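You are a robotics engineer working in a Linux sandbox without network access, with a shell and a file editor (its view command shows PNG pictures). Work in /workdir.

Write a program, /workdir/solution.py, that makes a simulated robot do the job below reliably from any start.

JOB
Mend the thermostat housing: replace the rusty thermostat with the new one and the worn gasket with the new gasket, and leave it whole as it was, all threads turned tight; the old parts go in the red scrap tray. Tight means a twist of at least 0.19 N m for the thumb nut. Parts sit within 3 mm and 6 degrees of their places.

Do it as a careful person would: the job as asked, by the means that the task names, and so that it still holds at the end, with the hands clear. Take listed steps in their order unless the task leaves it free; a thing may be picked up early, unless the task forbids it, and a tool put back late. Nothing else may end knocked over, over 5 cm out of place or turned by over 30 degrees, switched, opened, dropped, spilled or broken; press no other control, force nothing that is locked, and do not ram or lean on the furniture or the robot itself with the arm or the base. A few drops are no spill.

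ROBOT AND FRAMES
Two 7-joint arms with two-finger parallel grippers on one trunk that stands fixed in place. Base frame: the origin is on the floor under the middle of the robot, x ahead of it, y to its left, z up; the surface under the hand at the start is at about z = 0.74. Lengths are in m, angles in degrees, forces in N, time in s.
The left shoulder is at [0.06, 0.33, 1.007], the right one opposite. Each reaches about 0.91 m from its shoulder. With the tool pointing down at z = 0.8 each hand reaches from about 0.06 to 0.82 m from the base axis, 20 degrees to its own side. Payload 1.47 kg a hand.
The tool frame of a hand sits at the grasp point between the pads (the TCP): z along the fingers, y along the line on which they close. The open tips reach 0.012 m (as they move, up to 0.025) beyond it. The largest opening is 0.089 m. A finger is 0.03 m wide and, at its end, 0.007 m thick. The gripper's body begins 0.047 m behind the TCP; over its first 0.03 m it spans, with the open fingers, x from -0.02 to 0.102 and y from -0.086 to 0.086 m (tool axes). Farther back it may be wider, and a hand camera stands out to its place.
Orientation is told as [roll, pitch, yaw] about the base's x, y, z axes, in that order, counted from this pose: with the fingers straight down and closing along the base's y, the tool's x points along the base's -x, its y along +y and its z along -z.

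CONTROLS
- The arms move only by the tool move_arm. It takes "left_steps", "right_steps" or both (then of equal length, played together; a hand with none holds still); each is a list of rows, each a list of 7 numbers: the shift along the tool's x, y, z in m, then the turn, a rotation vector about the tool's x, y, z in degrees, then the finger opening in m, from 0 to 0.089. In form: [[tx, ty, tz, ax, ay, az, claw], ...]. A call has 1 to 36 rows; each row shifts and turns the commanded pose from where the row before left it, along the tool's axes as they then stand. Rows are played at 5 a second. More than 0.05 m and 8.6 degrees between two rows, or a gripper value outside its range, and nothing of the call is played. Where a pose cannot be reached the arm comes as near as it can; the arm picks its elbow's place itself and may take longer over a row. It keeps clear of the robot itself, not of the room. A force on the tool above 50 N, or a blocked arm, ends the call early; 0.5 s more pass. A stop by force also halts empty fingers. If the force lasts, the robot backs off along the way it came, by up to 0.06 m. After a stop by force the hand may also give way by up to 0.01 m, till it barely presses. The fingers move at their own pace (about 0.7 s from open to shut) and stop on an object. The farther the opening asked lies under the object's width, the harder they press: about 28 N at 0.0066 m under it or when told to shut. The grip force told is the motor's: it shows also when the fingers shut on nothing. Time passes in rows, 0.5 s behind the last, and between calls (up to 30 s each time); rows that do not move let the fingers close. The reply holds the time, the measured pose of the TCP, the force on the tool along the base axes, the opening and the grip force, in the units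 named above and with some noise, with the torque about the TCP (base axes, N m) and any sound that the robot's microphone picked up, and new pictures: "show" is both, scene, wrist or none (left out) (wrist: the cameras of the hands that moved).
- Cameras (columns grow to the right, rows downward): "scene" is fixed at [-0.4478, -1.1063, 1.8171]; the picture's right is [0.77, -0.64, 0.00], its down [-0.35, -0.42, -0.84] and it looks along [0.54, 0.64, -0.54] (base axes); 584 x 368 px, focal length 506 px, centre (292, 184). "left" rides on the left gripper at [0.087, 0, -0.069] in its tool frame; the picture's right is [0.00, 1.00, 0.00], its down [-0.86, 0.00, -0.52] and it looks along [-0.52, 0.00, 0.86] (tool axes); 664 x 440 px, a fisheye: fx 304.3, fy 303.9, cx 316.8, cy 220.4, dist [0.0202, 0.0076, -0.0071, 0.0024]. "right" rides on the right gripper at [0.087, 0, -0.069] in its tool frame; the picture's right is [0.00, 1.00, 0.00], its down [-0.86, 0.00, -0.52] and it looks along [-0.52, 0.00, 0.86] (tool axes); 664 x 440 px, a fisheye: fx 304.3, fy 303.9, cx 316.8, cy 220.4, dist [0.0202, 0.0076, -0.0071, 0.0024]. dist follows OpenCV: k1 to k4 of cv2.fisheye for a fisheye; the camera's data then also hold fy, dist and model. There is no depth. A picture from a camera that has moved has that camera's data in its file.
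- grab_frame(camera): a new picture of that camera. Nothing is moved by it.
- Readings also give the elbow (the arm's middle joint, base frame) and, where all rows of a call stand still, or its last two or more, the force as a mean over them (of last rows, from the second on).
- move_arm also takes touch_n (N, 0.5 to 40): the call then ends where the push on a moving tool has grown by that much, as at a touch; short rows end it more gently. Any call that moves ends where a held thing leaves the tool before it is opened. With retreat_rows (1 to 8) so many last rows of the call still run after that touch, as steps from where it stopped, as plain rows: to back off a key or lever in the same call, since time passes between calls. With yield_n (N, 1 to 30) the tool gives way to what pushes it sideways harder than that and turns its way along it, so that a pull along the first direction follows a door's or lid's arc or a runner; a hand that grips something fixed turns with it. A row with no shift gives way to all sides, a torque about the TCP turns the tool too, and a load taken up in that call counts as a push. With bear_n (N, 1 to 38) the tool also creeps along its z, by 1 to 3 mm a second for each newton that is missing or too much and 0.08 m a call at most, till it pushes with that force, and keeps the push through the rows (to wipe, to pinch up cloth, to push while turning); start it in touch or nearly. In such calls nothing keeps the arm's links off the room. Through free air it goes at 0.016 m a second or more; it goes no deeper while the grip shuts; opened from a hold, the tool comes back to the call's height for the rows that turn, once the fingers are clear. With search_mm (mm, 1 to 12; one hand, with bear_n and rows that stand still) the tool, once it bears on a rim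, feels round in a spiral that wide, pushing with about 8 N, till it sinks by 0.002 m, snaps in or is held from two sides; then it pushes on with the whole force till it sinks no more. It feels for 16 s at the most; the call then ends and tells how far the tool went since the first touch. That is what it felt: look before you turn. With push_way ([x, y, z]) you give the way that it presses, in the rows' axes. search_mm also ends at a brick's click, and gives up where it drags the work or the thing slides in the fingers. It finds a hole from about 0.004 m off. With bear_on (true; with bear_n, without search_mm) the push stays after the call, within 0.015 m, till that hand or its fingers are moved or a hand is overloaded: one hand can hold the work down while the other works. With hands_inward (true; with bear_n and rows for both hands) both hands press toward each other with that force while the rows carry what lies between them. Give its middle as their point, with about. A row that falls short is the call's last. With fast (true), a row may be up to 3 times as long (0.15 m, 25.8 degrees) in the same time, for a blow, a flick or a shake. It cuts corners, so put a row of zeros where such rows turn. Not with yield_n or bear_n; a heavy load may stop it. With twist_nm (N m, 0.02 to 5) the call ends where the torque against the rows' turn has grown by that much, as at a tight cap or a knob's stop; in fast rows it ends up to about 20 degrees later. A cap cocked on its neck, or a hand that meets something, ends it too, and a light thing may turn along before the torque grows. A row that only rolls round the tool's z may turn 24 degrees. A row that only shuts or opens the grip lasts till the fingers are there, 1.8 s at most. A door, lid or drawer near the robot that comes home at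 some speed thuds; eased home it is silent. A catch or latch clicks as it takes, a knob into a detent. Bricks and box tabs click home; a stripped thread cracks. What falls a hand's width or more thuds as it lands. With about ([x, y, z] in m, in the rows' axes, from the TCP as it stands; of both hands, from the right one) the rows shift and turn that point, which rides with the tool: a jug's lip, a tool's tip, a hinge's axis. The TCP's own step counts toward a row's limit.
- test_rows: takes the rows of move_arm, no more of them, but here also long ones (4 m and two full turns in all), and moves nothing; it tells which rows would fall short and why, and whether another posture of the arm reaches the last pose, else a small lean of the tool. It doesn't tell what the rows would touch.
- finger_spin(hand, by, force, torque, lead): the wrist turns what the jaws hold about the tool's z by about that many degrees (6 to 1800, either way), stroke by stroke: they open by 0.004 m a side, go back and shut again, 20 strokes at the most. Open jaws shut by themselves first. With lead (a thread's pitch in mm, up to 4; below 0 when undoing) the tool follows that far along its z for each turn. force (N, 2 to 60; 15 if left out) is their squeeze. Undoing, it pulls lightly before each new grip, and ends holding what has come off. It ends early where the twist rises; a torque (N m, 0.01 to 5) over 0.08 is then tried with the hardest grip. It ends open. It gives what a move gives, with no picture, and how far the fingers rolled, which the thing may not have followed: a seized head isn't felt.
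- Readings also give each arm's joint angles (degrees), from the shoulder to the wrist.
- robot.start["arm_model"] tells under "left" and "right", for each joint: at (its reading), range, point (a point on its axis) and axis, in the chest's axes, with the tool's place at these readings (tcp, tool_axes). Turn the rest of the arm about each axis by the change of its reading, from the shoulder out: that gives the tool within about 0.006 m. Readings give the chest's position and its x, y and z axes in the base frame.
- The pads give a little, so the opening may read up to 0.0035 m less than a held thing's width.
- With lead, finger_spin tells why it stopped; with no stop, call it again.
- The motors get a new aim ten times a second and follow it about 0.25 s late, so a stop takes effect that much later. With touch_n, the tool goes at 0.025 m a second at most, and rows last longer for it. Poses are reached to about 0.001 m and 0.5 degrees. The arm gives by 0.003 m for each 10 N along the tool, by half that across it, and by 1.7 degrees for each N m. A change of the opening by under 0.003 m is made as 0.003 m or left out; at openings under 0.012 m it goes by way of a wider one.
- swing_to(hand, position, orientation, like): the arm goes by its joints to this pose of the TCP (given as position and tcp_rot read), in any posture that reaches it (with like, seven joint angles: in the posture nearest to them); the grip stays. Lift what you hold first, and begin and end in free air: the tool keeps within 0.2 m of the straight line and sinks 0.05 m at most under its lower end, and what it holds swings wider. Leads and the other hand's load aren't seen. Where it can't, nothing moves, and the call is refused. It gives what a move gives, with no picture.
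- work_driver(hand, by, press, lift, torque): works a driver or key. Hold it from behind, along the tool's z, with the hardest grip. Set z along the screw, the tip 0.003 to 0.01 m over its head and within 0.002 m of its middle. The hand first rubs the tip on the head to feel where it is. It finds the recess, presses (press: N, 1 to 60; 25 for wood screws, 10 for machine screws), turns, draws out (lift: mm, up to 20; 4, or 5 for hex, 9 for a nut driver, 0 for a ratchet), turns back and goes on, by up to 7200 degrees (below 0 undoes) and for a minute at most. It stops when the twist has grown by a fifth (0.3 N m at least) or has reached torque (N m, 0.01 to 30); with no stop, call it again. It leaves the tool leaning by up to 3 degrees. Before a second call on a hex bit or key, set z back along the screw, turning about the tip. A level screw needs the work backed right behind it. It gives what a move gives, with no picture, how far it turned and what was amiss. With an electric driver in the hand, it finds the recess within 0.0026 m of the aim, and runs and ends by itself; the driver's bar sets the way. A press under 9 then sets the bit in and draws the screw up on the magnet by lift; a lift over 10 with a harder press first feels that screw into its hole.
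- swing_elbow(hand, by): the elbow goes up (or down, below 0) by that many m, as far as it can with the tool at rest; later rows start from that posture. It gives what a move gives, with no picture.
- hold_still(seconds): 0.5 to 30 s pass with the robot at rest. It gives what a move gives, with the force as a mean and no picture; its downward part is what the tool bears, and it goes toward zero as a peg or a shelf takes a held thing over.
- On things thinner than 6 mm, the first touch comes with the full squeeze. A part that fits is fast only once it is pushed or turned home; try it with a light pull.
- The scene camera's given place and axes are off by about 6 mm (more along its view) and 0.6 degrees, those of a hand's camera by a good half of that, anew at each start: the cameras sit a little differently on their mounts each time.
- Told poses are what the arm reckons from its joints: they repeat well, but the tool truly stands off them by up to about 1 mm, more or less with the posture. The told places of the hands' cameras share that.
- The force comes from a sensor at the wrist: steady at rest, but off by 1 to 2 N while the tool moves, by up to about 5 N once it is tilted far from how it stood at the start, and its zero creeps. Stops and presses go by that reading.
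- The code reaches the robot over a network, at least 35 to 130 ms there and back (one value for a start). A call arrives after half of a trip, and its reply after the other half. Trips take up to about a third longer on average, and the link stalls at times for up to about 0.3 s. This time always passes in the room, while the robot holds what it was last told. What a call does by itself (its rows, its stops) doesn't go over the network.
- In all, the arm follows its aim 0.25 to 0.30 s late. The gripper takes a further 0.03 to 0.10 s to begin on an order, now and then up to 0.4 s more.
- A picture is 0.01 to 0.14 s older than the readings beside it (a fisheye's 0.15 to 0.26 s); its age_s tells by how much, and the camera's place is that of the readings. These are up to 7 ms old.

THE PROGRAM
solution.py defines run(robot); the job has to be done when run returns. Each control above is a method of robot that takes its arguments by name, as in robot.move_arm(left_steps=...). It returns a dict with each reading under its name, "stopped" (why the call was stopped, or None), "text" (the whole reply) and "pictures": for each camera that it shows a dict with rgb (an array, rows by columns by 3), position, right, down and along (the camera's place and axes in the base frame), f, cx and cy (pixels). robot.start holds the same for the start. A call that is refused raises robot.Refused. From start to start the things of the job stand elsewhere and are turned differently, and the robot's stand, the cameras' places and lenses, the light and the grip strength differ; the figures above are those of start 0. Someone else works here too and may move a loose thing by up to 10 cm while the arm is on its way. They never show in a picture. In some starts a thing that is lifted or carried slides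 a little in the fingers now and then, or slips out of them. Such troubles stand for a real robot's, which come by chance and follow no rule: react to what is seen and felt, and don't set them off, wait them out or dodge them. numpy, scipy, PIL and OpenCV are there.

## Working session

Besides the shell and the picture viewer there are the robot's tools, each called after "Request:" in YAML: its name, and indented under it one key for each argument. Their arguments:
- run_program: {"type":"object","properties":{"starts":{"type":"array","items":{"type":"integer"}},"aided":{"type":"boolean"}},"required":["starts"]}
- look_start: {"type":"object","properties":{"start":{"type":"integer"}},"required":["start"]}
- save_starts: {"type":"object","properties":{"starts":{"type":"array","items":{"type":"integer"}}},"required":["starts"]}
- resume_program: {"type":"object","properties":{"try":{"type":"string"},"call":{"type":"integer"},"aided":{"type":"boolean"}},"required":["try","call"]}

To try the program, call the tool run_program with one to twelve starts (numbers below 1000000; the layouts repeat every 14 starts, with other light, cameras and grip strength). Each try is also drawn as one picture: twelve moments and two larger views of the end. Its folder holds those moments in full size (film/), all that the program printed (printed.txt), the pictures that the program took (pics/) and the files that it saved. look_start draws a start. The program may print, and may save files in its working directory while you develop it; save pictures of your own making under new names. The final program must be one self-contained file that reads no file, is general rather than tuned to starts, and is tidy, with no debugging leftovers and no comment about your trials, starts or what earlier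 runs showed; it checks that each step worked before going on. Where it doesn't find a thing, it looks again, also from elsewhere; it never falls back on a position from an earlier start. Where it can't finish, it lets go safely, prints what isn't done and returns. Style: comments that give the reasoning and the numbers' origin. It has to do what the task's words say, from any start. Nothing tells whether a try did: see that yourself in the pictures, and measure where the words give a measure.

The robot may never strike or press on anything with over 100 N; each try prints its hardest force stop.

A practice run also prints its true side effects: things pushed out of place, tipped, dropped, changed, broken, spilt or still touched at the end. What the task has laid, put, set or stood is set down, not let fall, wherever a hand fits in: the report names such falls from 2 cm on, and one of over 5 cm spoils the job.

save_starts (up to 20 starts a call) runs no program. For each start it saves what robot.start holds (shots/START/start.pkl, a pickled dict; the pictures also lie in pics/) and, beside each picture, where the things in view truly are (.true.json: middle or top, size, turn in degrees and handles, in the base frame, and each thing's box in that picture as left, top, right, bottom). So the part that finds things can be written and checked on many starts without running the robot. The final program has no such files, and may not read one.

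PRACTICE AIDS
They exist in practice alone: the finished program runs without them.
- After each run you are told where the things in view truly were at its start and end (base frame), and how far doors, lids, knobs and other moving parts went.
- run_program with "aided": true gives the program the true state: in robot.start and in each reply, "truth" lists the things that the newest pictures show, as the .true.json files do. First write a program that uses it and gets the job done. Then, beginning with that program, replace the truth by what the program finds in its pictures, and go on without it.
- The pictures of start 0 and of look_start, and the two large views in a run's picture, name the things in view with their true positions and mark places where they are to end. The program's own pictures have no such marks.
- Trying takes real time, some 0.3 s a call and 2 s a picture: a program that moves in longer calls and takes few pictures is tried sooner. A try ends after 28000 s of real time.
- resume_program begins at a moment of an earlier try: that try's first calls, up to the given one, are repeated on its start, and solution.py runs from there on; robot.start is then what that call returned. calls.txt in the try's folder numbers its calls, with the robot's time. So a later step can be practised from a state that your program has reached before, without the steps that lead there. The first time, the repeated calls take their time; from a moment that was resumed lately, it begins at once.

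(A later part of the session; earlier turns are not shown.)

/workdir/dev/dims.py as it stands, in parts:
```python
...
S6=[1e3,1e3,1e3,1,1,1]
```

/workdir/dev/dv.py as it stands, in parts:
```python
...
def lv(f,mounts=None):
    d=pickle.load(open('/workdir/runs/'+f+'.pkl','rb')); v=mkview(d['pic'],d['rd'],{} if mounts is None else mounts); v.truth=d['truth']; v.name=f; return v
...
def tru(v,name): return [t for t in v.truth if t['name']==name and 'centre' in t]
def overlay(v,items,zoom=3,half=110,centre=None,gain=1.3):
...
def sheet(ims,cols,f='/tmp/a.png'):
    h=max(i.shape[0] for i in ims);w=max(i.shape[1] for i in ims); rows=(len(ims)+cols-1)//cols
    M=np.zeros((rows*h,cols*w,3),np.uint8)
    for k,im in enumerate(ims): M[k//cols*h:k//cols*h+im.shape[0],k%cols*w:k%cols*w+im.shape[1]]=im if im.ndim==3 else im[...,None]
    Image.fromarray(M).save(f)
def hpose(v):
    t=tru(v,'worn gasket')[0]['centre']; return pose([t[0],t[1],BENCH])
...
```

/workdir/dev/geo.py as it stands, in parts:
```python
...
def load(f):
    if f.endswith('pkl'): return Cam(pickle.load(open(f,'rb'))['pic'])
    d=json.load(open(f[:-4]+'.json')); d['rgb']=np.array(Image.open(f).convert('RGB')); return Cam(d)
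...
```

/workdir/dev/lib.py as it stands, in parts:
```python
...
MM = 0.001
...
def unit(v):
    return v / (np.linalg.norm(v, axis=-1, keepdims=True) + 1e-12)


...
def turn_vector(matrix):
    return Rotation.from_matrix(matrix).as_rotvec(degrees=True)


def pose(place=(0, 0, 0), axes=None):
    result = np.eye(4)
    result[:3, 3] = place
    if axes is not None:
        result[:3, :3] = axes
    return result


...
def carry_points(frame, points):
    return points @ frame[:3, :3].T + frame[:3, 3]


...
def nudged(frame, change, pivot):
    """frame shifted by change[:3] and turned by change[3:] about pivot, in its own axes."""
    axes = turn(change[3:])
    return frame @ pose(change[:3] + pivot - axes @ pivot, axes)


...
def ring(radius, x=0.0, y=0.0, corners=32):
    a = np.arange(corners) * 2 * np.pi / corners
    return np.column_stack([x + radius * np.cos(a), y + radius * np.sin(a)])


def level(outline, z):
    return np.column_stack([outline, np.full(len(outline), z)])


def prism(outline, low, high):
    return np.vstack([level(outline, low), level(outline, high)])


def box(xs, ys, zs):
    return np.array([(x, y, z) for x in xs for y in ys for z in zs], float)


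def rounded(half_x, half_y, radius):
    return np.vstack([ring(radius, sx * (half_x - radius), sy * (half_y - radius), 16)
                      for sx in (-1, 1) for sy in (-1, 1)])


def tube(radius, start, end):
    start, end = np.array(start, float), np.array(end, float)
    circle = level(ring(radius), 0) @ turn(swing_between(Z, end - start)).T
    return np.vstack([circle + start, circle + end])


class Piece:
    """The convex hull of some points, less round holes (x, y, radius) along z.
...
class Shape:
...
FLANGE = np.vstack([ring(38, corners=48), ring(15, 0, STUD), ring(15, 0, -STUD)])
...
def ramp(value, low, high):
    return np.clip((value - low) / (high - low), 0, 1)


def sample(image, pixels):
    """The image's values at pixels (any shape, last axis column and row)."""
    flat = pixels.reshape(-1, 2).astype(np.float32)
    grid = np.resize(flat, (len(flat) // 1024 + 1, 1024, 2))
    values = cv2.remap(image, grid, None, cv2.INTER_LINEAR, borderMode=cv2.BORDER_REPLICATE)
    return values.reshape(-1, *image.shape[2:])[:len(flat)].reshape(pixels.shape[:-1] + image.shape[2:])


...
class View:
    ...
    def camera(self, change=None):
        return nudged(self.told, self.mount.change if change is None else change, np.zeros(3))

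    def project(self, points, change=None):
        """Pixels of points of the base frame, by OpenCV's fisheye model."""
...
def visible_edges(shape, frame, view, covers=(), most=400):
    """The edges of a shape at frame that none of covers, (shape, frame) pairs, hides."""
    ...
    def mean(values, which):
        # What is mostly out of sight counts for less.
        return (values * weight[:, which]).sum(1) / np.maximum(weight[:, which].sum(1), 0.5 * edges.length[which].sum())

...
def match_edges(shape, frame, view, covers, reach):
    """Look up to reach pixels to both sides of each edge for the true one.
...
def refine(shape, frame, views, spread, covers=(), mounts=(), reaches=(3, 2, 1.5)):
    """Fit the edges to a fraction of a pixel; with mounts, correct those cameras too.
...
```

```bash
cd /workdir; cat dev/src/30_hand.py dev/devtail.py dev/dv.py dev/dims.py
```

```text
# ---------------------------------------------------------------------------
# The arms
# ---------------------------------------------------------------------------

DOWN = np.diag([-1.0, 1.0, -1.0])  # the tool's axes at roll, pitch and yaw 0
WIDE = 0.089
STILL = np.zeros(6)


def tool_down(place, yaw):
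    return pose(place, turn(Z * yaw) @ DOWN)


class Arm:
    """The joints of one arm, from robot.start["arm_model"]."""

    def __init__(self, start, name):
        model = start["arm_model"][name]
        self.side = 1 if name == "left" else -1
        chest = pose(start["chest position"], np.array(start["chest axes"]).T)
        self.at, self.range = np.array(model["at"]), np.array(model["range"])
        self.points = carry_points(chest, np.array(model["point"]))
        self.axes = unit(np.array(model["axis"]) @ chest[:3, :3].T)
        self.home = chest @ pose(model["tcp"], Rotation.from_matrix(np.array(model["tool_axes"]).T).as_matrix())
        self.shoulder = self.points[0]

    def chain(self, joints):
        """The tool's pose at these joint angles, and each joint's point and axis."""
        moved, points, axes = np.eye(4), [], []
        for point, axis, spin in zip(self.points, self.axes, turn(self.axes * (joints - self.at)[:, None])):
            points.append(carry_points(moved, point))
            axes.append(moved[:3, :3] @ axis)
            moved = moved @ pose(point - spin @ point, spin)
        return moved @ self.home, np.array(points), np.array(axes)

    def posture(self, tool):
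        """Joint angles for a tool pose with the elbow up, or None if out of reach.

        The third joint sets the elbow. It is turned aside only where the last joint
        would otherwise stand at its stop."""
        out = tool[:3, 3] - 0.247 * tool[:3, 2] - self.shoulder  # the wrist is 0.247 m behind the TCP
        if not 0.3 < np.linalg.norm(out) < 0.73:
            return None
        heading = np.degrees(np.arctan2(out[1], out[0]))
        wound = np.degrees(np.arctan2(-out @ tool[:3, 1], -out @ tool[:3, 0])) % 360 - 180
        free = [0, 1, 3, 4, 5, 6]
        for elbow in (0, 25, -25):
            joints = np.array([-self.side * heading, 20, elbow, 90, 0, 70, self.side * wound])
            for _ in range(15):
                now, points, axes = self.chain(joints)
                miss = np.r_[tool[:3, 3] - now[:3, 3], np.radians(turn_vector(tool[:3, :3] @ now[:3, :3].T))]
                if np.abs(miss).max() < 1e-4:
                    break
                rates = np.hstack([np.cross(axes, now[:3, 3] - points), axes])[free].T
                step = np.degrees(np.linalg.lstsq(rates, miss, rcond=None)[0])
                joints[free] += step / max(1, np.abs(step).max() / 25)
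            else:
                return None
            joints[6] = (joints[6] + 180) % 360 - 180
            # The elbow is straight near 25 degrees and the wrist at 0: both are stayed away from.
            if joints[3] < 46 or joints[5] < 15:
                return None
            if np.all((joints > self.range[:, 0] + 4) & (joints < self.range[:, 1] - 4)):
                return joints
        return None


class Hand:
    """One arm in motion. It keeps track of the commanded pose, from which all rows count."""

    def __init__(self, robot, name, readings):
        self.robot, self.name, self.readings = robot, name, readings
        self.arm = Arm(robot.start, name)
        self.mount = Mount()
        self.aim = self.tool()
        self.opening = min(self.read("width"), WIDE)

    def read(self, what):
        return np.array(self.readings[f"{self.name}_{what}"], float)

    def tool(self):
        axes = Rotation.from_euler("xyz", self.read("tcp_rot"), degrees=True).as_matrix()
        return pose(self.read("position"), axes @ DOWN)

    def call(self, control, **options):
        reply = getattr(self.robot, control)(**options)
        self.readings.update(reply)
        return reply

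    def play(self, rows, **options):
        """Play rows (shift, turn and, if it differs from the present one, opening); True if stopped early."""
        steps = [[float(value) for value in (*row, self.opening)[:7]] for row in rows]
        stopped = self.call("move_arm", **{f"{self.name}_steps": steps}, **options)["stopped"]
        if stopped:
            self.aim = self.tool()
        else:
            for row in steps:
                self.aim = self.aim @ pose(row[:3], turn(row[3:6]))
        return bool(stopped)

    def rows_to(self, goal, step=0.03):
        change = inverse(self.aim) @ goal
        shift, spin = change[:3, 3], turn_vector(change[:3, :3])
        count = max(1, int(np.ceil(max(np.linalg.norm(shift) / step, np.linalg.norm(spin) / 8))))
        return [(*(turn(-spin * k / count) @ shift / count), *(spin / count)) for k in range(count)]

    def swing(self, goal, joints):
        angles = Rotation.from_matrix(goal[:3, :3] @ DOWN).as_euler("xyz", degrees=True)
        reply = self.call("swing_to", hand=self.name, position=goal[:3, 3].tolist(),
                          orientation=angles.tolist(), like=joints.tolist())
        self.aim = self.tool() if reply["stopped"] else goal
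        return bool(reply["stopped"])

    def look(self):
        """A picture. It is up to 0.26 s old, so the arm first gets time to come to rest."""
        self.play([STILL], show="wrist")
        picture = self.readings["pictures"][self.name]
        return View(picture, self.mount, self.tool(), self.read("width"))


# ===== development only =====
import pickle
np.set_printoptions(suppress=True,precision=2,linewidth=200)
class Spy:
    def __init__(s,robot):
        s.r=robot; s.start=robot.start; s.Refused=robot.Refused; s.rd=dict(robot.start); s.n=0; s.T={}; s.tag=''; s.note(robot.start)
    def note(s,rep):
        seen={}
        for t in rep.get('truth',[]) or []:
            if 'centre' in t: seen.setdefault(t['name'],[]).append(t)
        s.T.update(seen)
    def __getattr__(s,name):
        f=getattr(s.r,name)
        def g(**kw):
            rep=f(**kw); s.n+=1; s.rd.update(rep); s.note(rep)
            for c,pic in (rep.get('pictures') or {}).items():
                if c!='scene' and (kw.get('show') or name=='grab_frame'):
                    pickle.dump({'pic':pic,'truth':rep.get('truth'),'rd':{k:v for k,v in s.rd.items() if k not in('pictures','arm_model','truth')}},open(f'{s.n:03d}{c[0]}_{s.tag}.pkl','wb'))
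            return rep
        return g
import pickle,json,glob,sys
from lib import *
import lib
from PIL import Image
np.set_printoptions(suppress=True,precision=2,linewidth=170)
R0=np.diag([-1.,1.,-1.])
def rot(rpy): return Rotation.from_euler('xyz',rpy,degrees=True).as_matrix()@R0
def mkview(pic,rd,mounts,h=None):
    if h is None: h=min(('left','right'),key=lambda h:np.linalg.norm(np.array(rd[h+'_position'])-pic['position']))
    v=View(pic,mounts.setdefault(h,Mount()),pose(rd[h+'_position'],rot(rd[h+'_tcp_rot'])),rd[h+'_width']); v.h=h; v.rd=rd
    return v
def lv(f,mounts=None):
    d=pickle.load(open('/workdir/runs/'+f+'.pkl','rb')); v=mkview(d['pic'],d['rd'],{} if mounts is None else mounts); v.truth=d['truth']; v.name=f; return v
def startviews(i,mounts=None):
    s=pickle.load(open(f'/workdir/shots/{i}/start.pkl','rb')); mounts={} if mounts is None else mounts; out=[]
    for h in('left','right'):
        v=mkview(s['pictures'][h],s,mounts,h); v.truth=json.load(open(f'/workdir/shots/{i}/pics/000_{h}.true.json'))['things']; v.name=f'{i}{h}'; out.append(v)
    return out
def tru(v,name): return [t for t in v.truth if t['name']==name and 'centre' in t]
def overlay(v,items,zoom=3,half=110,centre=None,gain=1.3):
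    if centre is None: centre=v.project(carry_points(items[0][1],items[0][0].middle))
    M=np.array([[zoom,0,zoom*(half-centre[0])],[0,zoom,zoom*(half-centre[1])]],float); n=int(2*half*zoom)
    im=cv2.warpAffine(np.clip(v.picture['rgb']*gain,0,255).astype(np.uint8),M,(n,n),flags=cv2.INTER_CUBIC)
    for k,(sh,fr) in enumerate(items):
        eye=v.camera()[:3,3]; e=sh.seen_from(carry_points(inverse(fr),eye)); P=carry_points(fr,e.point); ok=np.ones(len(P),bool)
        for s2,f2 in items:
            if f2 is not fr: ok&=~s2.hides(carry_points(inverse(f2),P),carry_points(inverse(f2),eye))
        uv=v.project(P[ok]); c=sample(v.clear,uv)>0.5 if len(uv) else []
        for (x,y),r,cl in zip(uv@M[:,:2].T+M[:,2],e.rim[ok],c):
            if abs(x)<5000 and abs(y)<5000: cv2.circle(im,(int(x*16),int(y*16)),14,((255,255,0) if r else (255,0,255)) if cl else (255,0,0),-1,cv2.LINE_AA,4)
    cv2.putText(im,getattr(v,'name',''),(5,15),0,0.5,(255,255,255),1)
    return im
def sheet(ims,cols,f='/tmp/a.png'):
    h=max(i.shape[0] for i in ims);w=max(i.shape[1] for i in ims); rows=(len(ims)+cols-1)//cols
    M=np.zeros((rows*h,cols*w,3),np.uint8)
    for k,im in enumerate(ims): M[k//cols*h:k//cols*h+im.shape[0],k%cols*w:k%cols*w+im.shape[1]]=im if im.ndim==3 else im[...,None]
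    Image.fromarray(M).save(f)
def hpose(v):
    t=tru(v,'worn gasket')[0]['centre']; return pose([t[0],t[1],BENCH])
def up(fr,z,y=0): return fr@pose([0,y*MM,z*MM])
def closed(H): return [(gasket_shape('rust'),up(H,64)),(OUTLET,up(H,68)),(NUT,up(H,78,54)),(NUT,up(H,78,-54))]
from dv import *
def edge_cost(sh,fr,views,covers=(),reach=3):
    tot=0;n=0
    for v in views:
        P,found,nrm,w,us=match_edges(sh,fr,v,covers,reach)
        m=((v.project(carry_points(fr,P))-found)*nrm).sum(1)
        tot+=(w*np.exp(-(m/0.7)**2)).sum(); n+=us.sum()
    return tot/(n+1e-9)
def tune(make,d,evalf,steps=(1,0.5,0.25),keys=None):
    best=evalf(make(**d))
    for st in steps:
        for rep in range(2):
            ch=False
            for k in keys or d:
                for sg in(1,-1):
                    while True:
                        e=dict(d); e[k]=d[k]+sg*st; s=evalf(make(**e))
                        if s>best+1e-4: best=s;d=e;ch=True
                        else: break
            print(st,round(best,4),d,flush=True)
            if not ch: break
    return d
S6=[1e3,1e3,1e3,1,1,1]
```

View /workdir/start0/pics/000_scene.png

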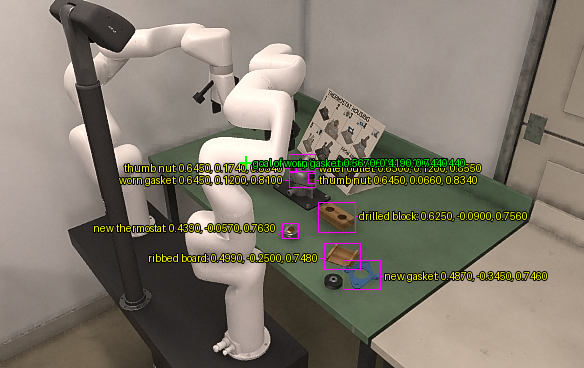

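```bash
cd /workdir; ls runs/013_start5 runs/013_start5/pics | head -80; cat shots/5/pics/000_right.true.json | head -c 5000; cat dev/mont.py
```

```text
runs/013_start5:
004l_s0.pkl
009l_c0.pkl
014l_c1.pkl
016l_c2.pkl
023l_c3.pkl
027r_s0.pkl
032r_c0.pkl
037r_c1.pkl
039r_c2.pkl
044r_c3.pkl
048r_g0.pkl
050r_g1.pkl
054r_t0.pkl
calls.txt
film
film.png
pics
printed.txt
solution.py

runs/013_start5/pics:
000_left.json
000_left.png
000_right.json
000_right.png
000_scene.json
000_scene.png
005_left.json
005_left.png
011_left.json
011_left.png
017_left.json
017_left.png
020_left.json
020_left.png
029_left.json
029_left.png
034_right.json
034_right.png
040_right.json
040_right.png
046_right.json
046_right.png
049_right.json
049_right.png
054_right.json
054_right.png
060_right.json
060_right.png
062_right.json
062_right.png
067_right.json
067_right.png
{"time_s": 0.0, "things": [{"name": "new thermostat", "centre": [0.611, -0.226, 0.763], "size": [0.054, 0.054, 0.047], "yaw": -79.0, "tilt": 0, "foot_top_z": [0.74, 0.787], "box": [295, 239, 322, 264]}, {"name": "new gasket", "centre": [0.596, -0.473, 0.757], "size": [0.138, 0.112, 0.012], "yaw": 90.0, "tilt": 10, "foot_top_z": [0.735, 0.778], "box": [165, 218, 221, 264]}, {"name": "water outlet", "centre": [0.55, -0.03, 0.855], "size": [0.138, 0.085, 0.095], "yaw": -90.0, "tilt": 0, "foot_top_z": [0.808, 0.903], "box": [378, 218, 451, 284]}, {"name": "thumb nut", "centre": [0.545, 0.024, 0.834], "size": [0.026, 0.026, 0.032], "yaw": -90.0, "tilt": 0, "foot_top_z": [0.818, 0.85], "box": [439, 234, 456, 255]}, {"name": "thumb nut", "centre": [0.545, -0.084, 0.834], "size": [0.026, 0.026, 0.032], "yaw": -90.0, "tilt": 0, "foot_top_z": [0.818, 0.85], "box": [382, 235, 398, 256]}, {"name": "worn gasket", "centre": [0.545, -0.03, 0.81],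 "size": [0.138, 0.112, 0.012], "yaw": -90.0, "tilt": 0, "foot_top_z": [0.804, 0.816], "box": [378, 208, 446, 263]}, {"name": "red scrap tray", "top": [0.61, 0.243, 0.744], "size": [0.214, 0.144], "yaw": -72.0}]}import sys,pickle,numpy as np,cv2
from PIL import Image
# usage: mont.py out cols scale files...
out=sys.argv[1];cols=int(sys.argv[2]);sc=float(sys.argv[3])
ims=[]
for f in sys.argv[4:]:
    im=pickle.load(open(f,'rb'))['pic']['rgb'] if f.endswith('pkl') else np.array(Image.open(f).convert('RGB'))
    im=cv2.resize(im,None,fx=sc,fy=sc,interpolation=cv2.INTER_CUBIC)
    cv2.putText(im,'/'.join(f.split('/')[-2:]),(5,18),0,0.55,(255,255,0),1)
    ims.append(im)
h=max(i.shape[0] for i in ims);w=max(i.shape[1] for i in ims)
rows=(len(ims)+cols-1)//cols
M=np.zeros((rows*h,cols*w,3),np.uint8)
for k,im in enumerate(ims): M[k//cols*h:k//cols*h+im.shape[0],k%cols*w:k%cols*w+im.shape[1]]=im
Image.fromarray(M).save(out)
```

```bash
cd /workdir; python dev/mont.py /tmp/a.png 3 0.8 runs/013_start5/*.pkl
```

```text
(no output)
```

View /tmp/a.png

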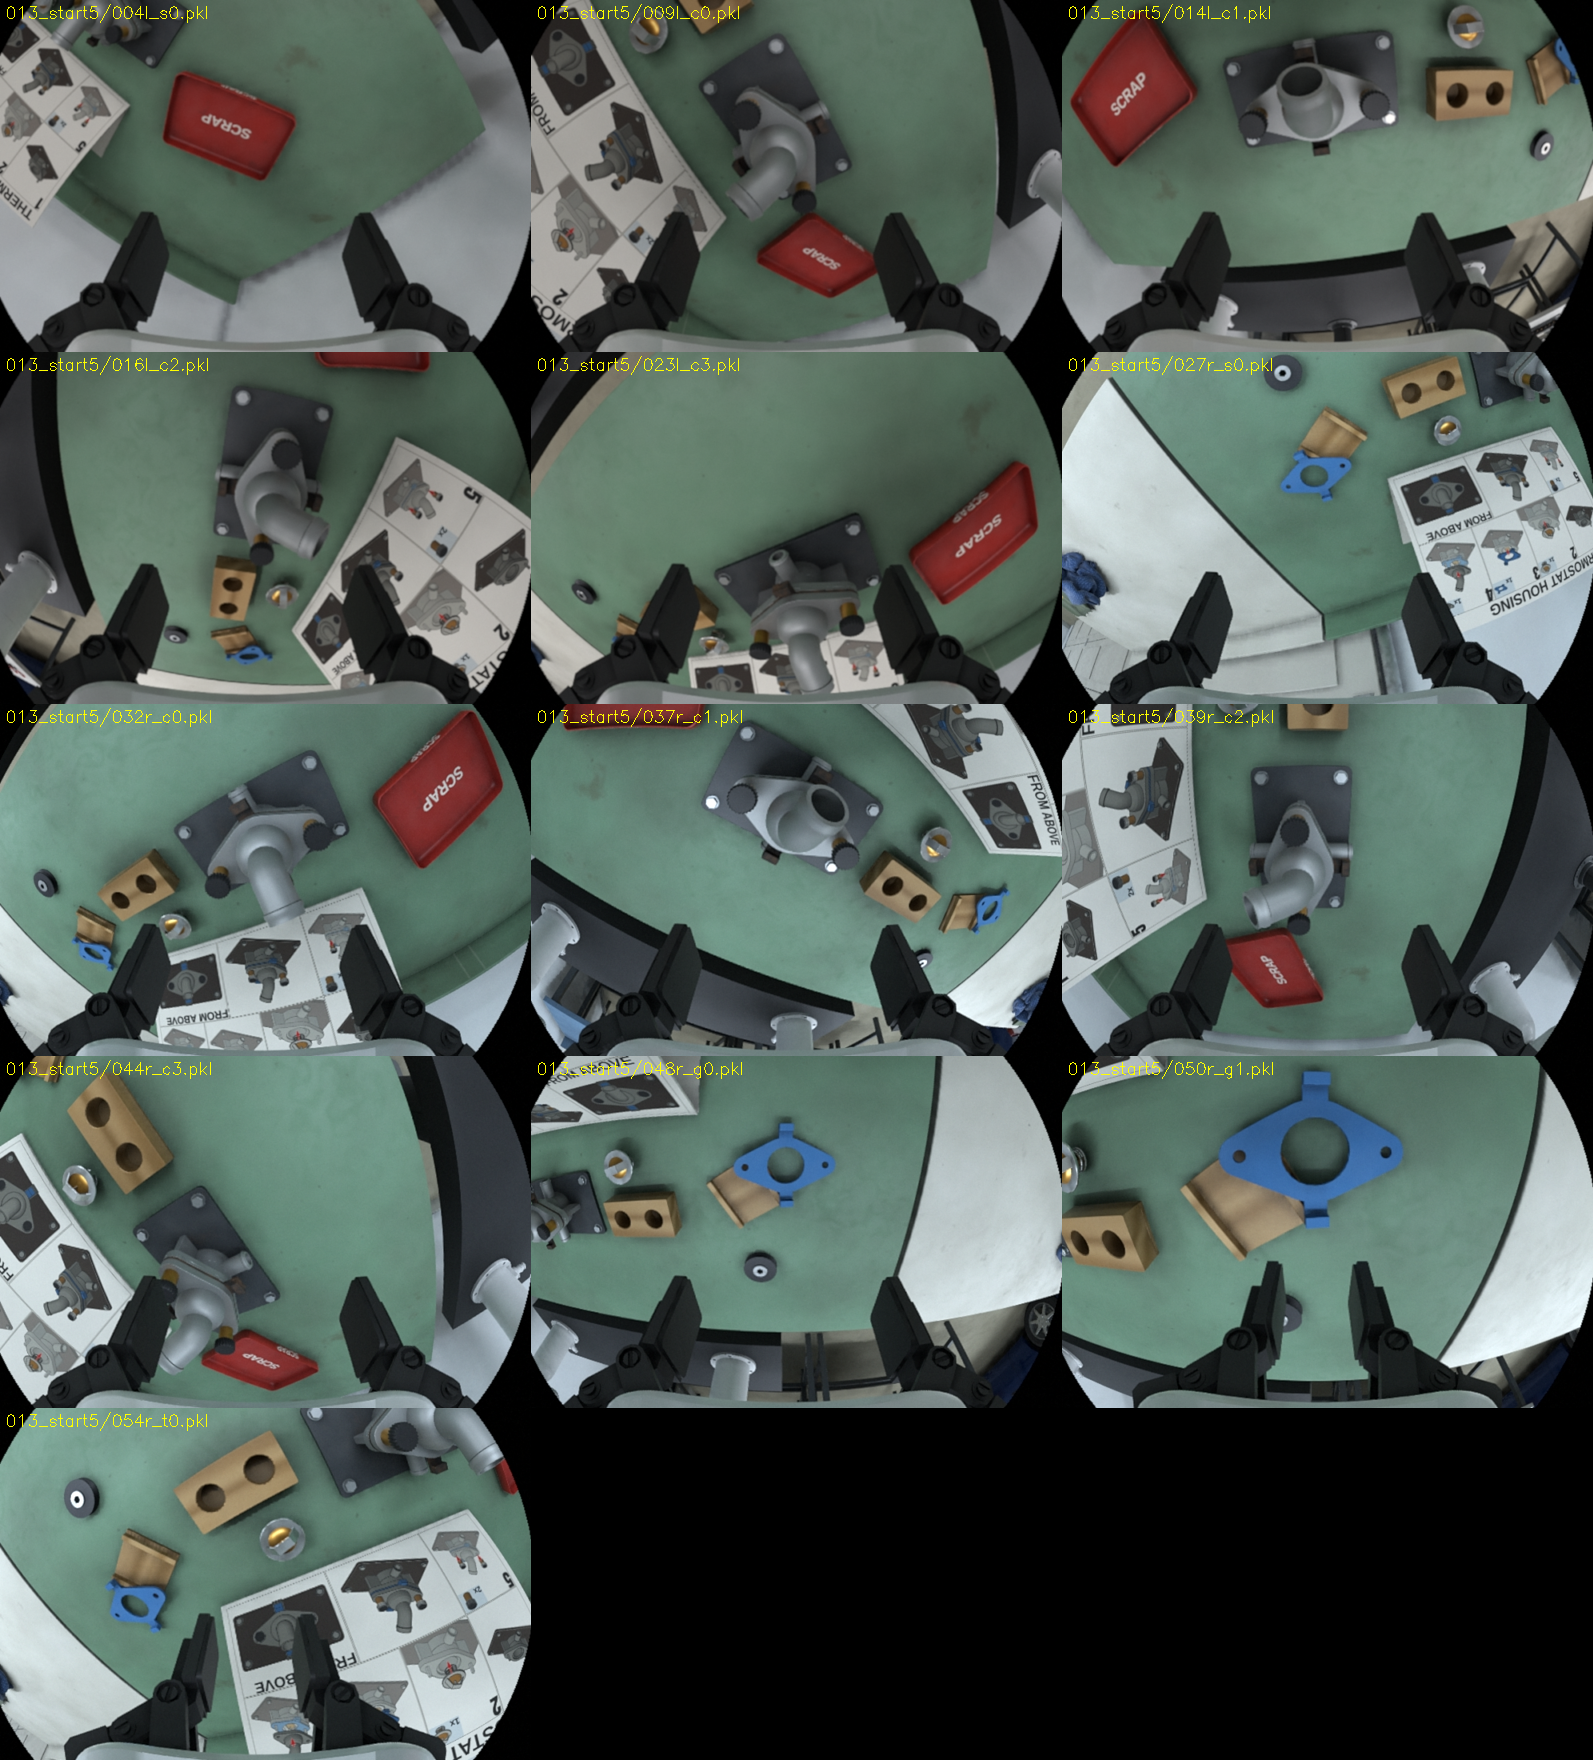

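```bash
cd /workdir/dev; cat > t1.py <<'EOF'
from dims import *
def mv(pts,z=0,y=0): return pts+np.array([0,y,z])
def make(px=62.5,py=106,ph=8,pr=8.5,fl=52,neck=17,nz=55,sx=33,sz=82,sr=17,d0=29,d1=25,z1=24,z2=35,oh=10,hr=13,hz=20,nr=9,nt=32):
    P=[Piece(prism(rounded(px,py,pr),0,ph),"black"),
       Piece(prism(FLANGE,fl,78-10+oh),"grey"),
       Piece(prism(ring(33),8,60)),Piece(box((-12,12),(-50,50),(8,54))),Piece(tube(11,(-60,0,30),(60,0,30))),
       Piece(box((-56,56),(-9,9),(64,76)))]
    P+=[Piece(prism(ring(9,x,y,12),8,15)) for x in(-49,49) for y in(-90,90)]
    P+=[Piece(mv(np.vstack([level(ring(d0),10),level(ring(d1),z1),level(ring(17),z2)]),68)),Piece(mv(prism(ring(neck),30,nz),68)),Piece(mv(tube(sr+2,(0,0,52),(sx+5,0,sz+5)),68))]
    for y in(-54,54): P+=[Piece(mv(prism(ring(nr),0,hz),78,y),"brass"),Piece(mv(prism(ring(hr),hz,nt),78,y),"black")]
    return Shape(P,step=2.5)
if __name__=='__main__':
    sh=make()
    for st in (5,9):
        m={}; fs=sorted(glob.glob(f'/workdir/runs/013_start{st}/*_c[0-3].pkl')); vs=[lv(f[14:-4],m) for f in fs]
        H=hpose([v for v in vs if tru(v,'worn gasket')][0])
        f=refine(sh,H,vs,np.array([1e-3,1e-3,1e-3,.1,.1,.1]),mounts=list(m.values()),reaches=(6,4,3,2,1.5))
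        print(st,f.quality,(f.frame[:3,3]-H[:3,3])*1e3,turn_vector(f.frame[:3,:3]),{k:x.change*S6 for k,x in m.items()})
    sheet([overlay(v,[(sh,f.frame)],zoom=2.2,half=130) for v in vs[:6]],3)
EOF
python t1.py
```

```text
5 0.5599973075959092 [ 0.35 -0.47 -0.53] [ 0.21 -0.18 -0.17] {'left': array([-1.2 ,  3.86,  1.  , -0.11, -0.17, -0.03]), 'right': array([-0.63,  3.02, -1.15,  0.5 , -0.06, -0.07])}
9 0.6331465359414901 [-0.08  1.74 -0.3 ] [ 0.21 -0.06 -0.05] {'left': array([ 1.07,  2.49, -4.03,  0.14, -0.12, -0.17]), 'right': array([ -1.67,   2.12, -11.2 ,   0.42,   0.06,   0.05])}
```

View /tmp/a.png

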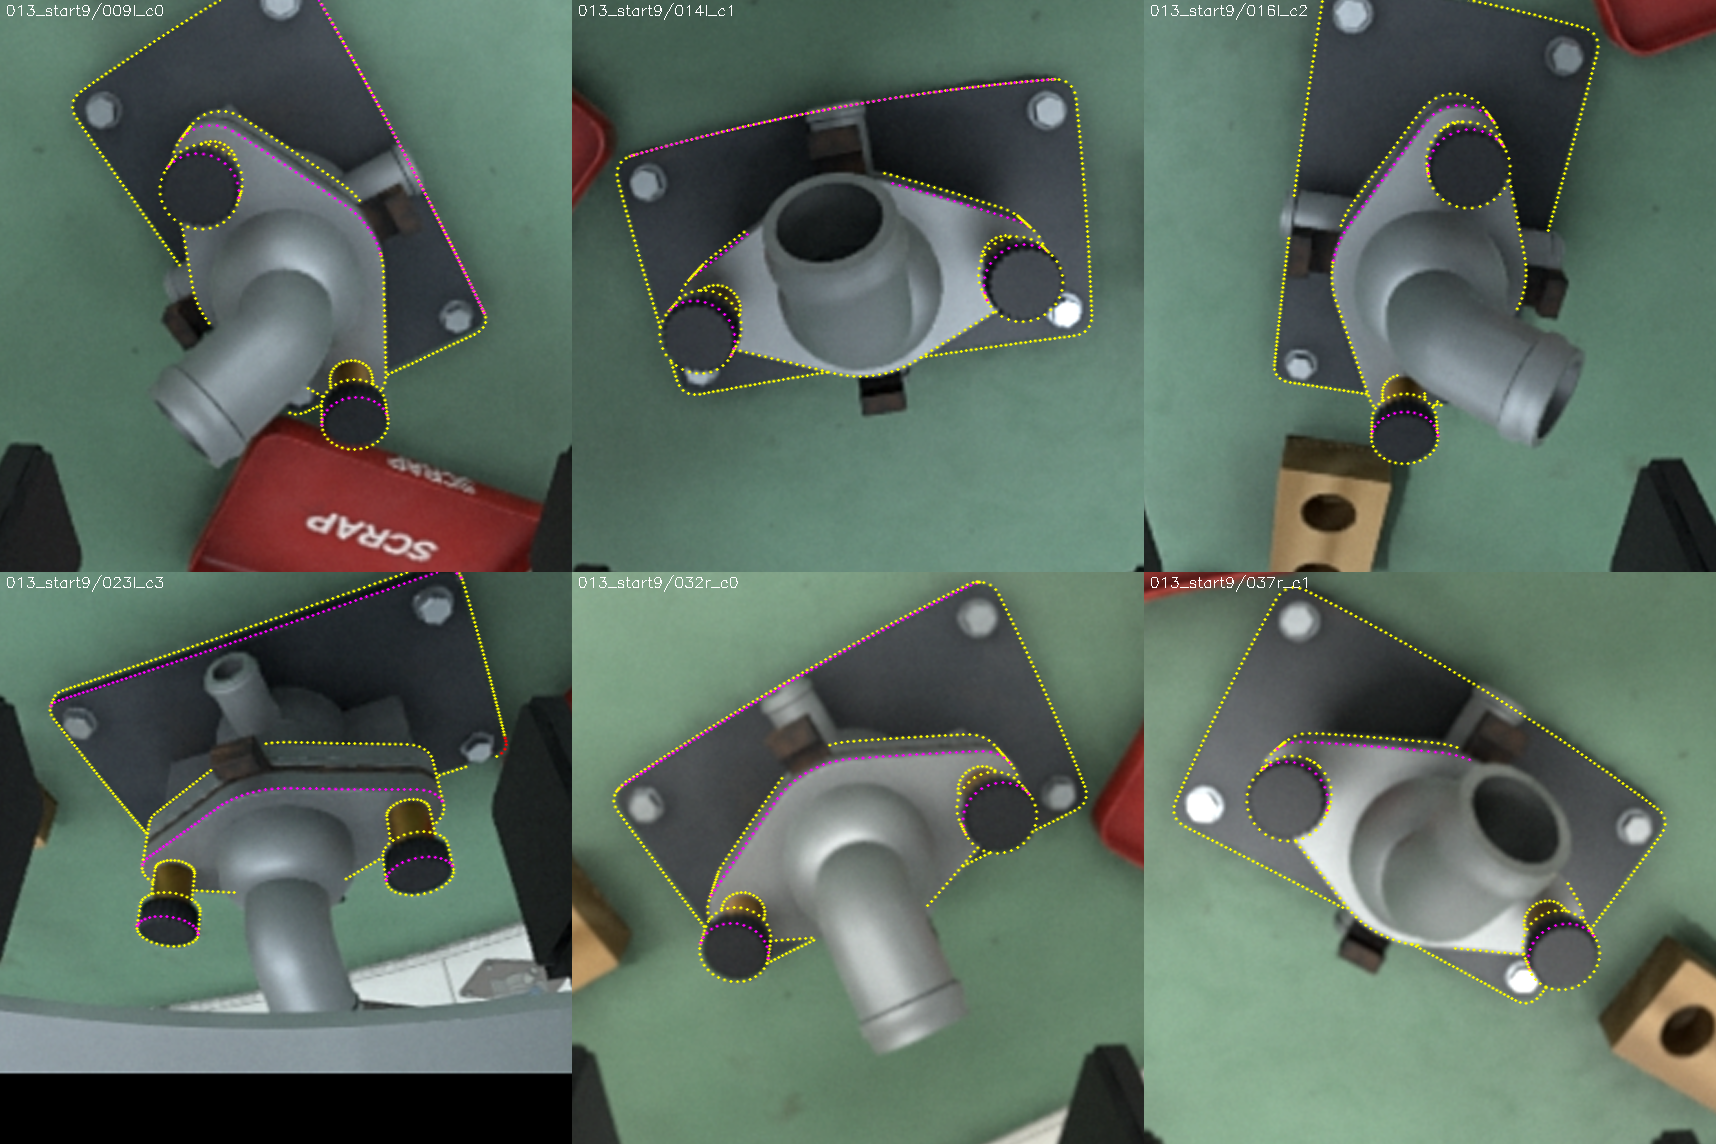

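```bash
cd /workdir/dev; cat >> dims.py <<'EOF'
from scipy.spatial import cKDTree
def bundle(make,d,keys,obs,its=4,reaches=(3,2,1.5,1.5),psig=3.0,free=np.array([5e-3]*3+[2.]*3),verbose=True):
    """obs: list of dict(v=view, fr=frame, covers=(), [free]); each has own pose. Returns d, updates obs"""
    d=dict(d)
    for it in range(its):
        reach=reaches[min(it,len(reaches)-1)]
        sh=make(**d); per=[]
        for k in keys:
            e=dict(d); e[k]+=0.1; s2=make(**e); per.append((s2.rows,cKDTree(s2.rows[:,:3])))
        A=np.eye(len(keys))/psig**2; b=np.zeros(len(keys)); keep=[]; rms=[]
        for o in obs:
            v=o['v']; fr=o['fr']
            P,found,nrm,w,us=match_edges(sh,fr,v,o.get('covers',()),reach)
            f=lambda fr,P:((v.project(carry_points(fr,P))-found)*nrm).sum(1)
            m=f(fr,P); fre=o.get('free',free)
            Jp=np.array([(f(nudged(fr,np.eye(6)[j]*fre[j]*0.01,sh.middle),P)-m)/0.01 for j in range(6)]).T
            Js=[]
            for rows,tree in per:
                i=tree.query(P)[1]; q=rows[i,:3]-P; dd=rows[i,3:6]; q-=(q*dd).sum(1)[:,None]*dd
                q[np.linalg.norm(q,axis=1)>0.25e-3]=0
                Js.append((f(fr,P+q)-m)/0.1)
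            Js=np.array(Js).T.reshape(len(P),len(keys))
            W=w/10/0.09/(1+(m/(0.4*reach))**2)**2
            App=Jp.T@(Jp*W[:,None])+np.eye(6); Aps=Jp.T@(Js*W[:,None]); bp=-Jp.T@(W*m); iv=np.linalg.inv(App)
            A+=Js.T@(Js*W[:,None])-Aps.T@iv@Aps; b+=-Js.T@(W*m)-Aps.T@iv@bp
            keep.append((iv,Aps,bp,fre)); o['q']=(w*(np.abs(m)<0.5)).sum()/(us.sum()+1e-9); o['cov']=iv*np.outer(fre,fre)
        x=np.linalg.solve(A,b) if keys else np.zeros(0)
        for k,dx in zip(keys,x): d[k]+=dx
        for o,(iv,Aps,bp,fre) in zip(obs,keep): o['fr']=nudged(o['fr'],iv@(bp-Aps@x)*fre,sh.middle)
        if verbose: print(it,'q %.3f'%np.mean([o['q'] for o in obs]),{k:round(float(d[k]),2) for k in keys},flush=True)
    if verbose and keys: print('sd',dict(zip(keys,np.sqrt(np.diag(np.linalg.inv(A))).round(2).tolist())))
    return d
EOF
cat > t2.py <<'EOF'
from dims import *
def mv(pts,z=0,y=0): return pts+np.array([0,y,z])
def make(px,py,ph,pr,fl,R,r,oh,hr,hz,nr,nt,st,pz):
    FL=np.vstack([ring(R, corners=48), ring(r, 0, 54), ring(r, 0, -54)])
    P=[Piece(prism(rounded(px,py,pr),pz,ph),"black"),
       Piece(prism(FL,fl,68+oh),"grey"),
       Piece(prism(ring(35),8,60)),Piece(box((-12,12),(-60,60),(8,54))),Piece(tube(13,(-62,0,30),(62,0,30))),
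       Piece(box((-58,58),(-11,11),(63,77)))]
    P+=[Piece(prism(ring(10,x,y,12),8,15)) for x in(-49,49) for y in(-90,90)]
    P+=[Piece(mv(np.vstack([level(ring(30),10),level(ring(27),24),level(ring(19),35)]),68)),Piece(mv(prism(ring(19),30,60),68)),Piece(mv(tube(21,(0,0,52),(40,0,88)),68))]
    for y in(-st,st): P+=[Piece(mv(prism(ring(nr),0,hz),78,y),"brass"),Piece(mv(prism(ring(hr),hz,nt),78,y),"black")]
    return Shape(P,step=2.5)
d=dict(px=62.5,py=106,ph=8,pr=8.5,fl=52,R=38,r=15,oh=10,hr=13,hz=20,nr=9,nt=32,st=54,pz=0)
if __name__=='__main__':
    sh=make(**d); obs=[]
    for st in (0,5,6,7,8,9,10,11,12,13):
        m={}; fs=sorted(glob.glob(f'/workdir/runs/013_start{st}/*_c[0-3].pkl')); vs=[lv(f[14:-4],m) for f in fs]
        H=hpose([v for v in vs if tru(v,'worn gasket')][0])
        f=refine(sh,H,vs,np.array([1e-3,1e-3,1e-3,.1,.1,.1]),mounts=list(m.values()),reaches=(6,4,3,2,1.5))
        print(st,len(vs),round(f.quality,2),(f.frame[:3,3]-H[:3,3])*1e3,turn_vector(f.frame[:3,:3]),{k:x.change*S6 for k,x in m.items()})
        obs+=[dict(v=v,fr=f.frame,H=H,st=st) for v in vs]
    d=bundle(make,d,['px','py','ph','pr','fl','R','r','oh','hr','hz','nr'],obs,its=6)
    out=[dict(name=o['v'].name,h=o['v'].h,st=o['st'],q=o['q'],cov=o['cov'],H=o['H'],fr=o['fr'],cam=o['v'].camera(),told=o['v'].told,tool=o['v'].tool,j=o['v'].rd[o['v'].h+'_joint angles']) for o in obs]
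    pickle.dump((d,out),open('/tmp/hb.pkl','wb'))
EOF
time python t2.py
```

```text
0 8 0.7 [ 1.01 -0.17 -4.57] [ 0.09 -0.13 -0.29] {'left': array([-2.61,  1.14,  3.19,  0.31,  0.39, -0.  ]), 'right': array([ 1.67,  0.49,  3.18,  0.23,  0.02, -0.1 ])}
5 8 0.58 [ 0.5  -0.71 -0.62] [ 0.15 -0.21 -0.31] {'left': array([ 1.2 ,  3.79,  2.75, -0.23, -0.58,  0.11]), 'right': array([-0.2 ,  2.93, -1.17,  0.48, -0.16,  0.02])}
6 8 0.63 [0.85 0.05 0.23] [ 0.06 -0.19 -0.32] {'left': array([ 0.29,  0.8 , -1.23, -0.33, -0.7 ,  0.68]), 'right': array([-0.71,  3.05, -5.35,  0.26, -0.28,  0.11])}
7 8 0.69 [ 0.22  0.23 -4.34] [ 0.13 -0.12 -0.04] {'left': array([-0.43, -0.43,  9.02,  1.02, -0.06, -0.13]), 'right': array([ 1.07, -2.3 , -2.38,  0.36,  0.2 , -0.33])}
8 8 0.5 [0.06 0.08 1.17] [ 0.3  -0.23 -0.26] {'left': array([ 2.51,  0.01,  2.64,  0.07, -0.53,  0.51]), 'right': array([ 1.91,  1.06,  2.14, -0.01, -0.56,  0.73])}
9 8 0.63 [-0.12  1.82 -0.31] [ 0.21 -0.05 -0.01] {'left': array([ 0.71,  2.17, -3.95,  0.1 , -0.04, -0.18]), 'right': array([ -1.93,   2.39, -11.25,   0.46,   0.11,   0.04])}
10 8 0.73 [-0.11  0.54 -3.22] [ 0.1  -0.16  0.04] {'left': array([-2.29,  0.36,  1.93,  0.59,  0.35,  0.07]), 'right': array([-1.16,  1.76, -5.48,  0.36,  0.13, -0.07])}
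11 8 0.63 [-0.89  0.85 -0.25] [ 0.06 -0.01 -0.  ] {'left': array([  0.25,   0.  , -12.69,  -0.29,   0.19,  -0.06]), 'right': array([1.19, 0.79, 4.39, 0.32, 0.47, 0.18])}
12 8 0.68 [ 0.82  0.05 -6.5 ] [ 0.15 -0.22 -0.03] {'left': array([-0.11, -2.96,  7.16,  0.27,  0.65,  0.12]), 'right': array([ 4.91, -3.06,  2.45,  0.03, -0.05,  0.37])}
13 8 0.59 [ 0.26 -0.54  0.81] [ 0.13 -0.08 -0.03] {'left': array([ 0.98,  2.97, -3.44, -0.21, -0.36,  0.48]), 'right': array([-3.45,  1.11,  2.02,  0.46, -0.12, -0.02])}
0 q 0.394 {'px': 62.73, 'py': 106.23, 'ph': 6.03, 'pr': 9.0, 'fl': 52.27, 'R': 38.28, 'r': 15.19, 'oh': 10.12, 'hr': 12.86, 'hz': 21.56, 'nr': 8.4}
1 q 0.576 {'px': 62.7, 'py': 106.19, 'ph': 5.94, 'pr': 9.06, 'fl': 52.46, 'R': 38.32, 'r': 15.22, 'oh': 10.23, 'hr': 12.8, 'hz': 22.68, 'nr': 8.43}
2 q 0.622 {'px': 62.64, 'py': 106.1, 'ph': 6.1, 'pr': 9.08, 'fl': 52.58, 'R': 38.33, 'r': 15.24, 'oh': 10.29, 'hr': 12.75, 'hz': 22.99, 'nr': 8.45}
3 q 0.640 {'px': 62.59, 'py': 106.03, 'ph': 6.21, 'pr': 9.07, 'fl': 52.67, 'R': 38.33, 'r': 15.25, 'oh': 10.31, 'hr': 12.71, 'hz': 23.19, 'nr': 8.47}
4 q 0.652 {'px': 62.56, 'py': 105.98, 'ph': 6.3, 'pr': 9.08, 'fl': 52.71, 'R': 38.33, 'r': 15.26, 'oh': 10.3, 'hr': 12.67, 'hz': 23.28, 'nr': 8.48}
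5 q 0.658 {'px': 62.53, 'py': 105.94, 'ph': 6.38, 'pr': 9.08, 'fl': 52.76, 'R': 38.33, 'r': 15.27, 'oh': 10.31, 'hr': 12.64, 'hz': 23.36, 'nr': 8.48}
sd {'px': 0.02, 'py': 0.03, 'ph': 0.06, 'pr': 0.08, 'fl': 0.06, 'R': 0.02, 'r': 0.02, 'oh': 0.04, 'hr': 0.01, 'hz': 0.06, 'nr': 0.04}
real	0m14.109s
user	0m19.284s
sys	0m0.966s
```

```bash
cd /workdir/dev; cat > t3.py <<'EOF'
from t2 import *
import dims
d0,out=pickle.load(open('/tmp/hb.pkl','rb'))
def match2(shape, frame, view, covers, reach):
    edges = visible_edges(shape, frame, view, covers)
    pixels = view.project(carry_points(frame, edges.point))
    normal = view.project(carry_points(frame, edges.point + 0.2 * MM * edges.out)) - pixels
    length = edges.length * np.linalg.norm(normal, axis=1) / (0.2 * MM)
    normal = unit(normal)
    offsets = np.arange(-reach - 1, reach + 1.1, 0.5)
    line = pixels[:, None] + offsets[:, None] * normal[:, None]
    tangent = normal[:, None, ::-1] * (1, -1)
    profile = np.mean([sample(view.lin, line + k * tangent) for k in (-1, 0, 1)], axis=0)
    mean=profile.mean(1,keepdims=True)+1e-3
    profile=profile*(mean**(0.5/PW-1)*0.5/PW)
    slope = np.linalg.norm(profile[:, 2:] - profile[:, :-2], axis=2)
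    offsets, rows = offsets[2:-2], np.arange(len(pixels))
    peaks = slope[:, 1:-1] * (slope[:, 1:-1] >= np.maximum(slope[:, :-2], slope[:, 2:]))
    at = np.argmax(np.sqrt(peaks) * np.exp(-(offsets / reach) ** 2), axis=1)
    before, top, after = (slope[rows, at + k] for k in range(3))
    offset = offsets[at] + 0.25 * np.clip((after - before) / (2 * top - before - after + 1e-6), -1, 1)
    found = pixels + offset[:, None] * normal
    usable = np.minimum(length, 6) * (sample(view.clear, found) > 0.99)
    return edges.point, found, normal, usable * ramp(peaks[rows, at], 0.15, 0.6), usable
dims.match_edges=match2
for PW in (0.5,1,1.5,2.2):
    obs=[]
    for o in out[::2]:
        v=lv(o['name']); v.told=o['cam']; v.lin=cv2.GaussianBlur(v.picture['rgb'].astype(np.float32)**PW,(0,0),0.6); obs.append(dict(v=v,fr=o['fr']))
    d=dict(d0); d['R']=38
    d=bundle(make,d,['px','py','ph','pr','fl','R','r','oh','hr','hz','nr'],obs,its=12,verbose=False)
    print(PW,np.mean([o['q'] for o in obs]),{k:round(float(x),2) for k,x in d.items()})
EOF
time python t3.py
```

```text
0.5 0.7571171440268254 {'px': 63.27, 'py': 106.88, 'ph': 4.12, 'pr': 9.14, 'fl': 52.11, 'R': 38.56, 'r': 15.53, 'oh': 10.24, 'hr': 12.65, 'hz': 23.83, 'nr': 8.57, 'nt': 32.0, 'st': 54.0, 'pz': 0.0}
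1 0.7635570124910097 {'px': 63.35, 'py': 106.94, 'ph': 4.02, 'pr': 9.18, 'fl': 51.99, 'R': 38.44, 'r': 15.45, 'oh': 10.14, 'hr': 12.74, 'hz': 23.54, 'nr': 8.72, 'nt': 32.0, 'st': 54.0, 'pz': 0.0}
1.5 0.7633647465479138 {'px': 63.35, 'py': 106.88, 'ph': 4.0, 'pr': 9.18, 'fl': 51.84, 'R': 38.3, 'r': 15.33, 'oh': 9.98, 'hr': 12.8, 'hz': 23.16, 'nr': 8.64, 'nt': 32.0, 'st': 54.0, 'pz': 0.0}
2.2 0.7669511966968783 {'px': 63.53, 'py': 107.08, 'ph': 3.62, 'pr': 9.24, 'fl': 51.59, 'R': 38.21, 'r': 15.26, 'oh': 9.8, 'hr': 12.9, 'hz': 22.9, 'nr': 8.8, 'nt': 32.0, 'st': 54.0, 'pz': 0.0}
real	0m36.962s
user	0m36.710s
sys	0m0.400s
```

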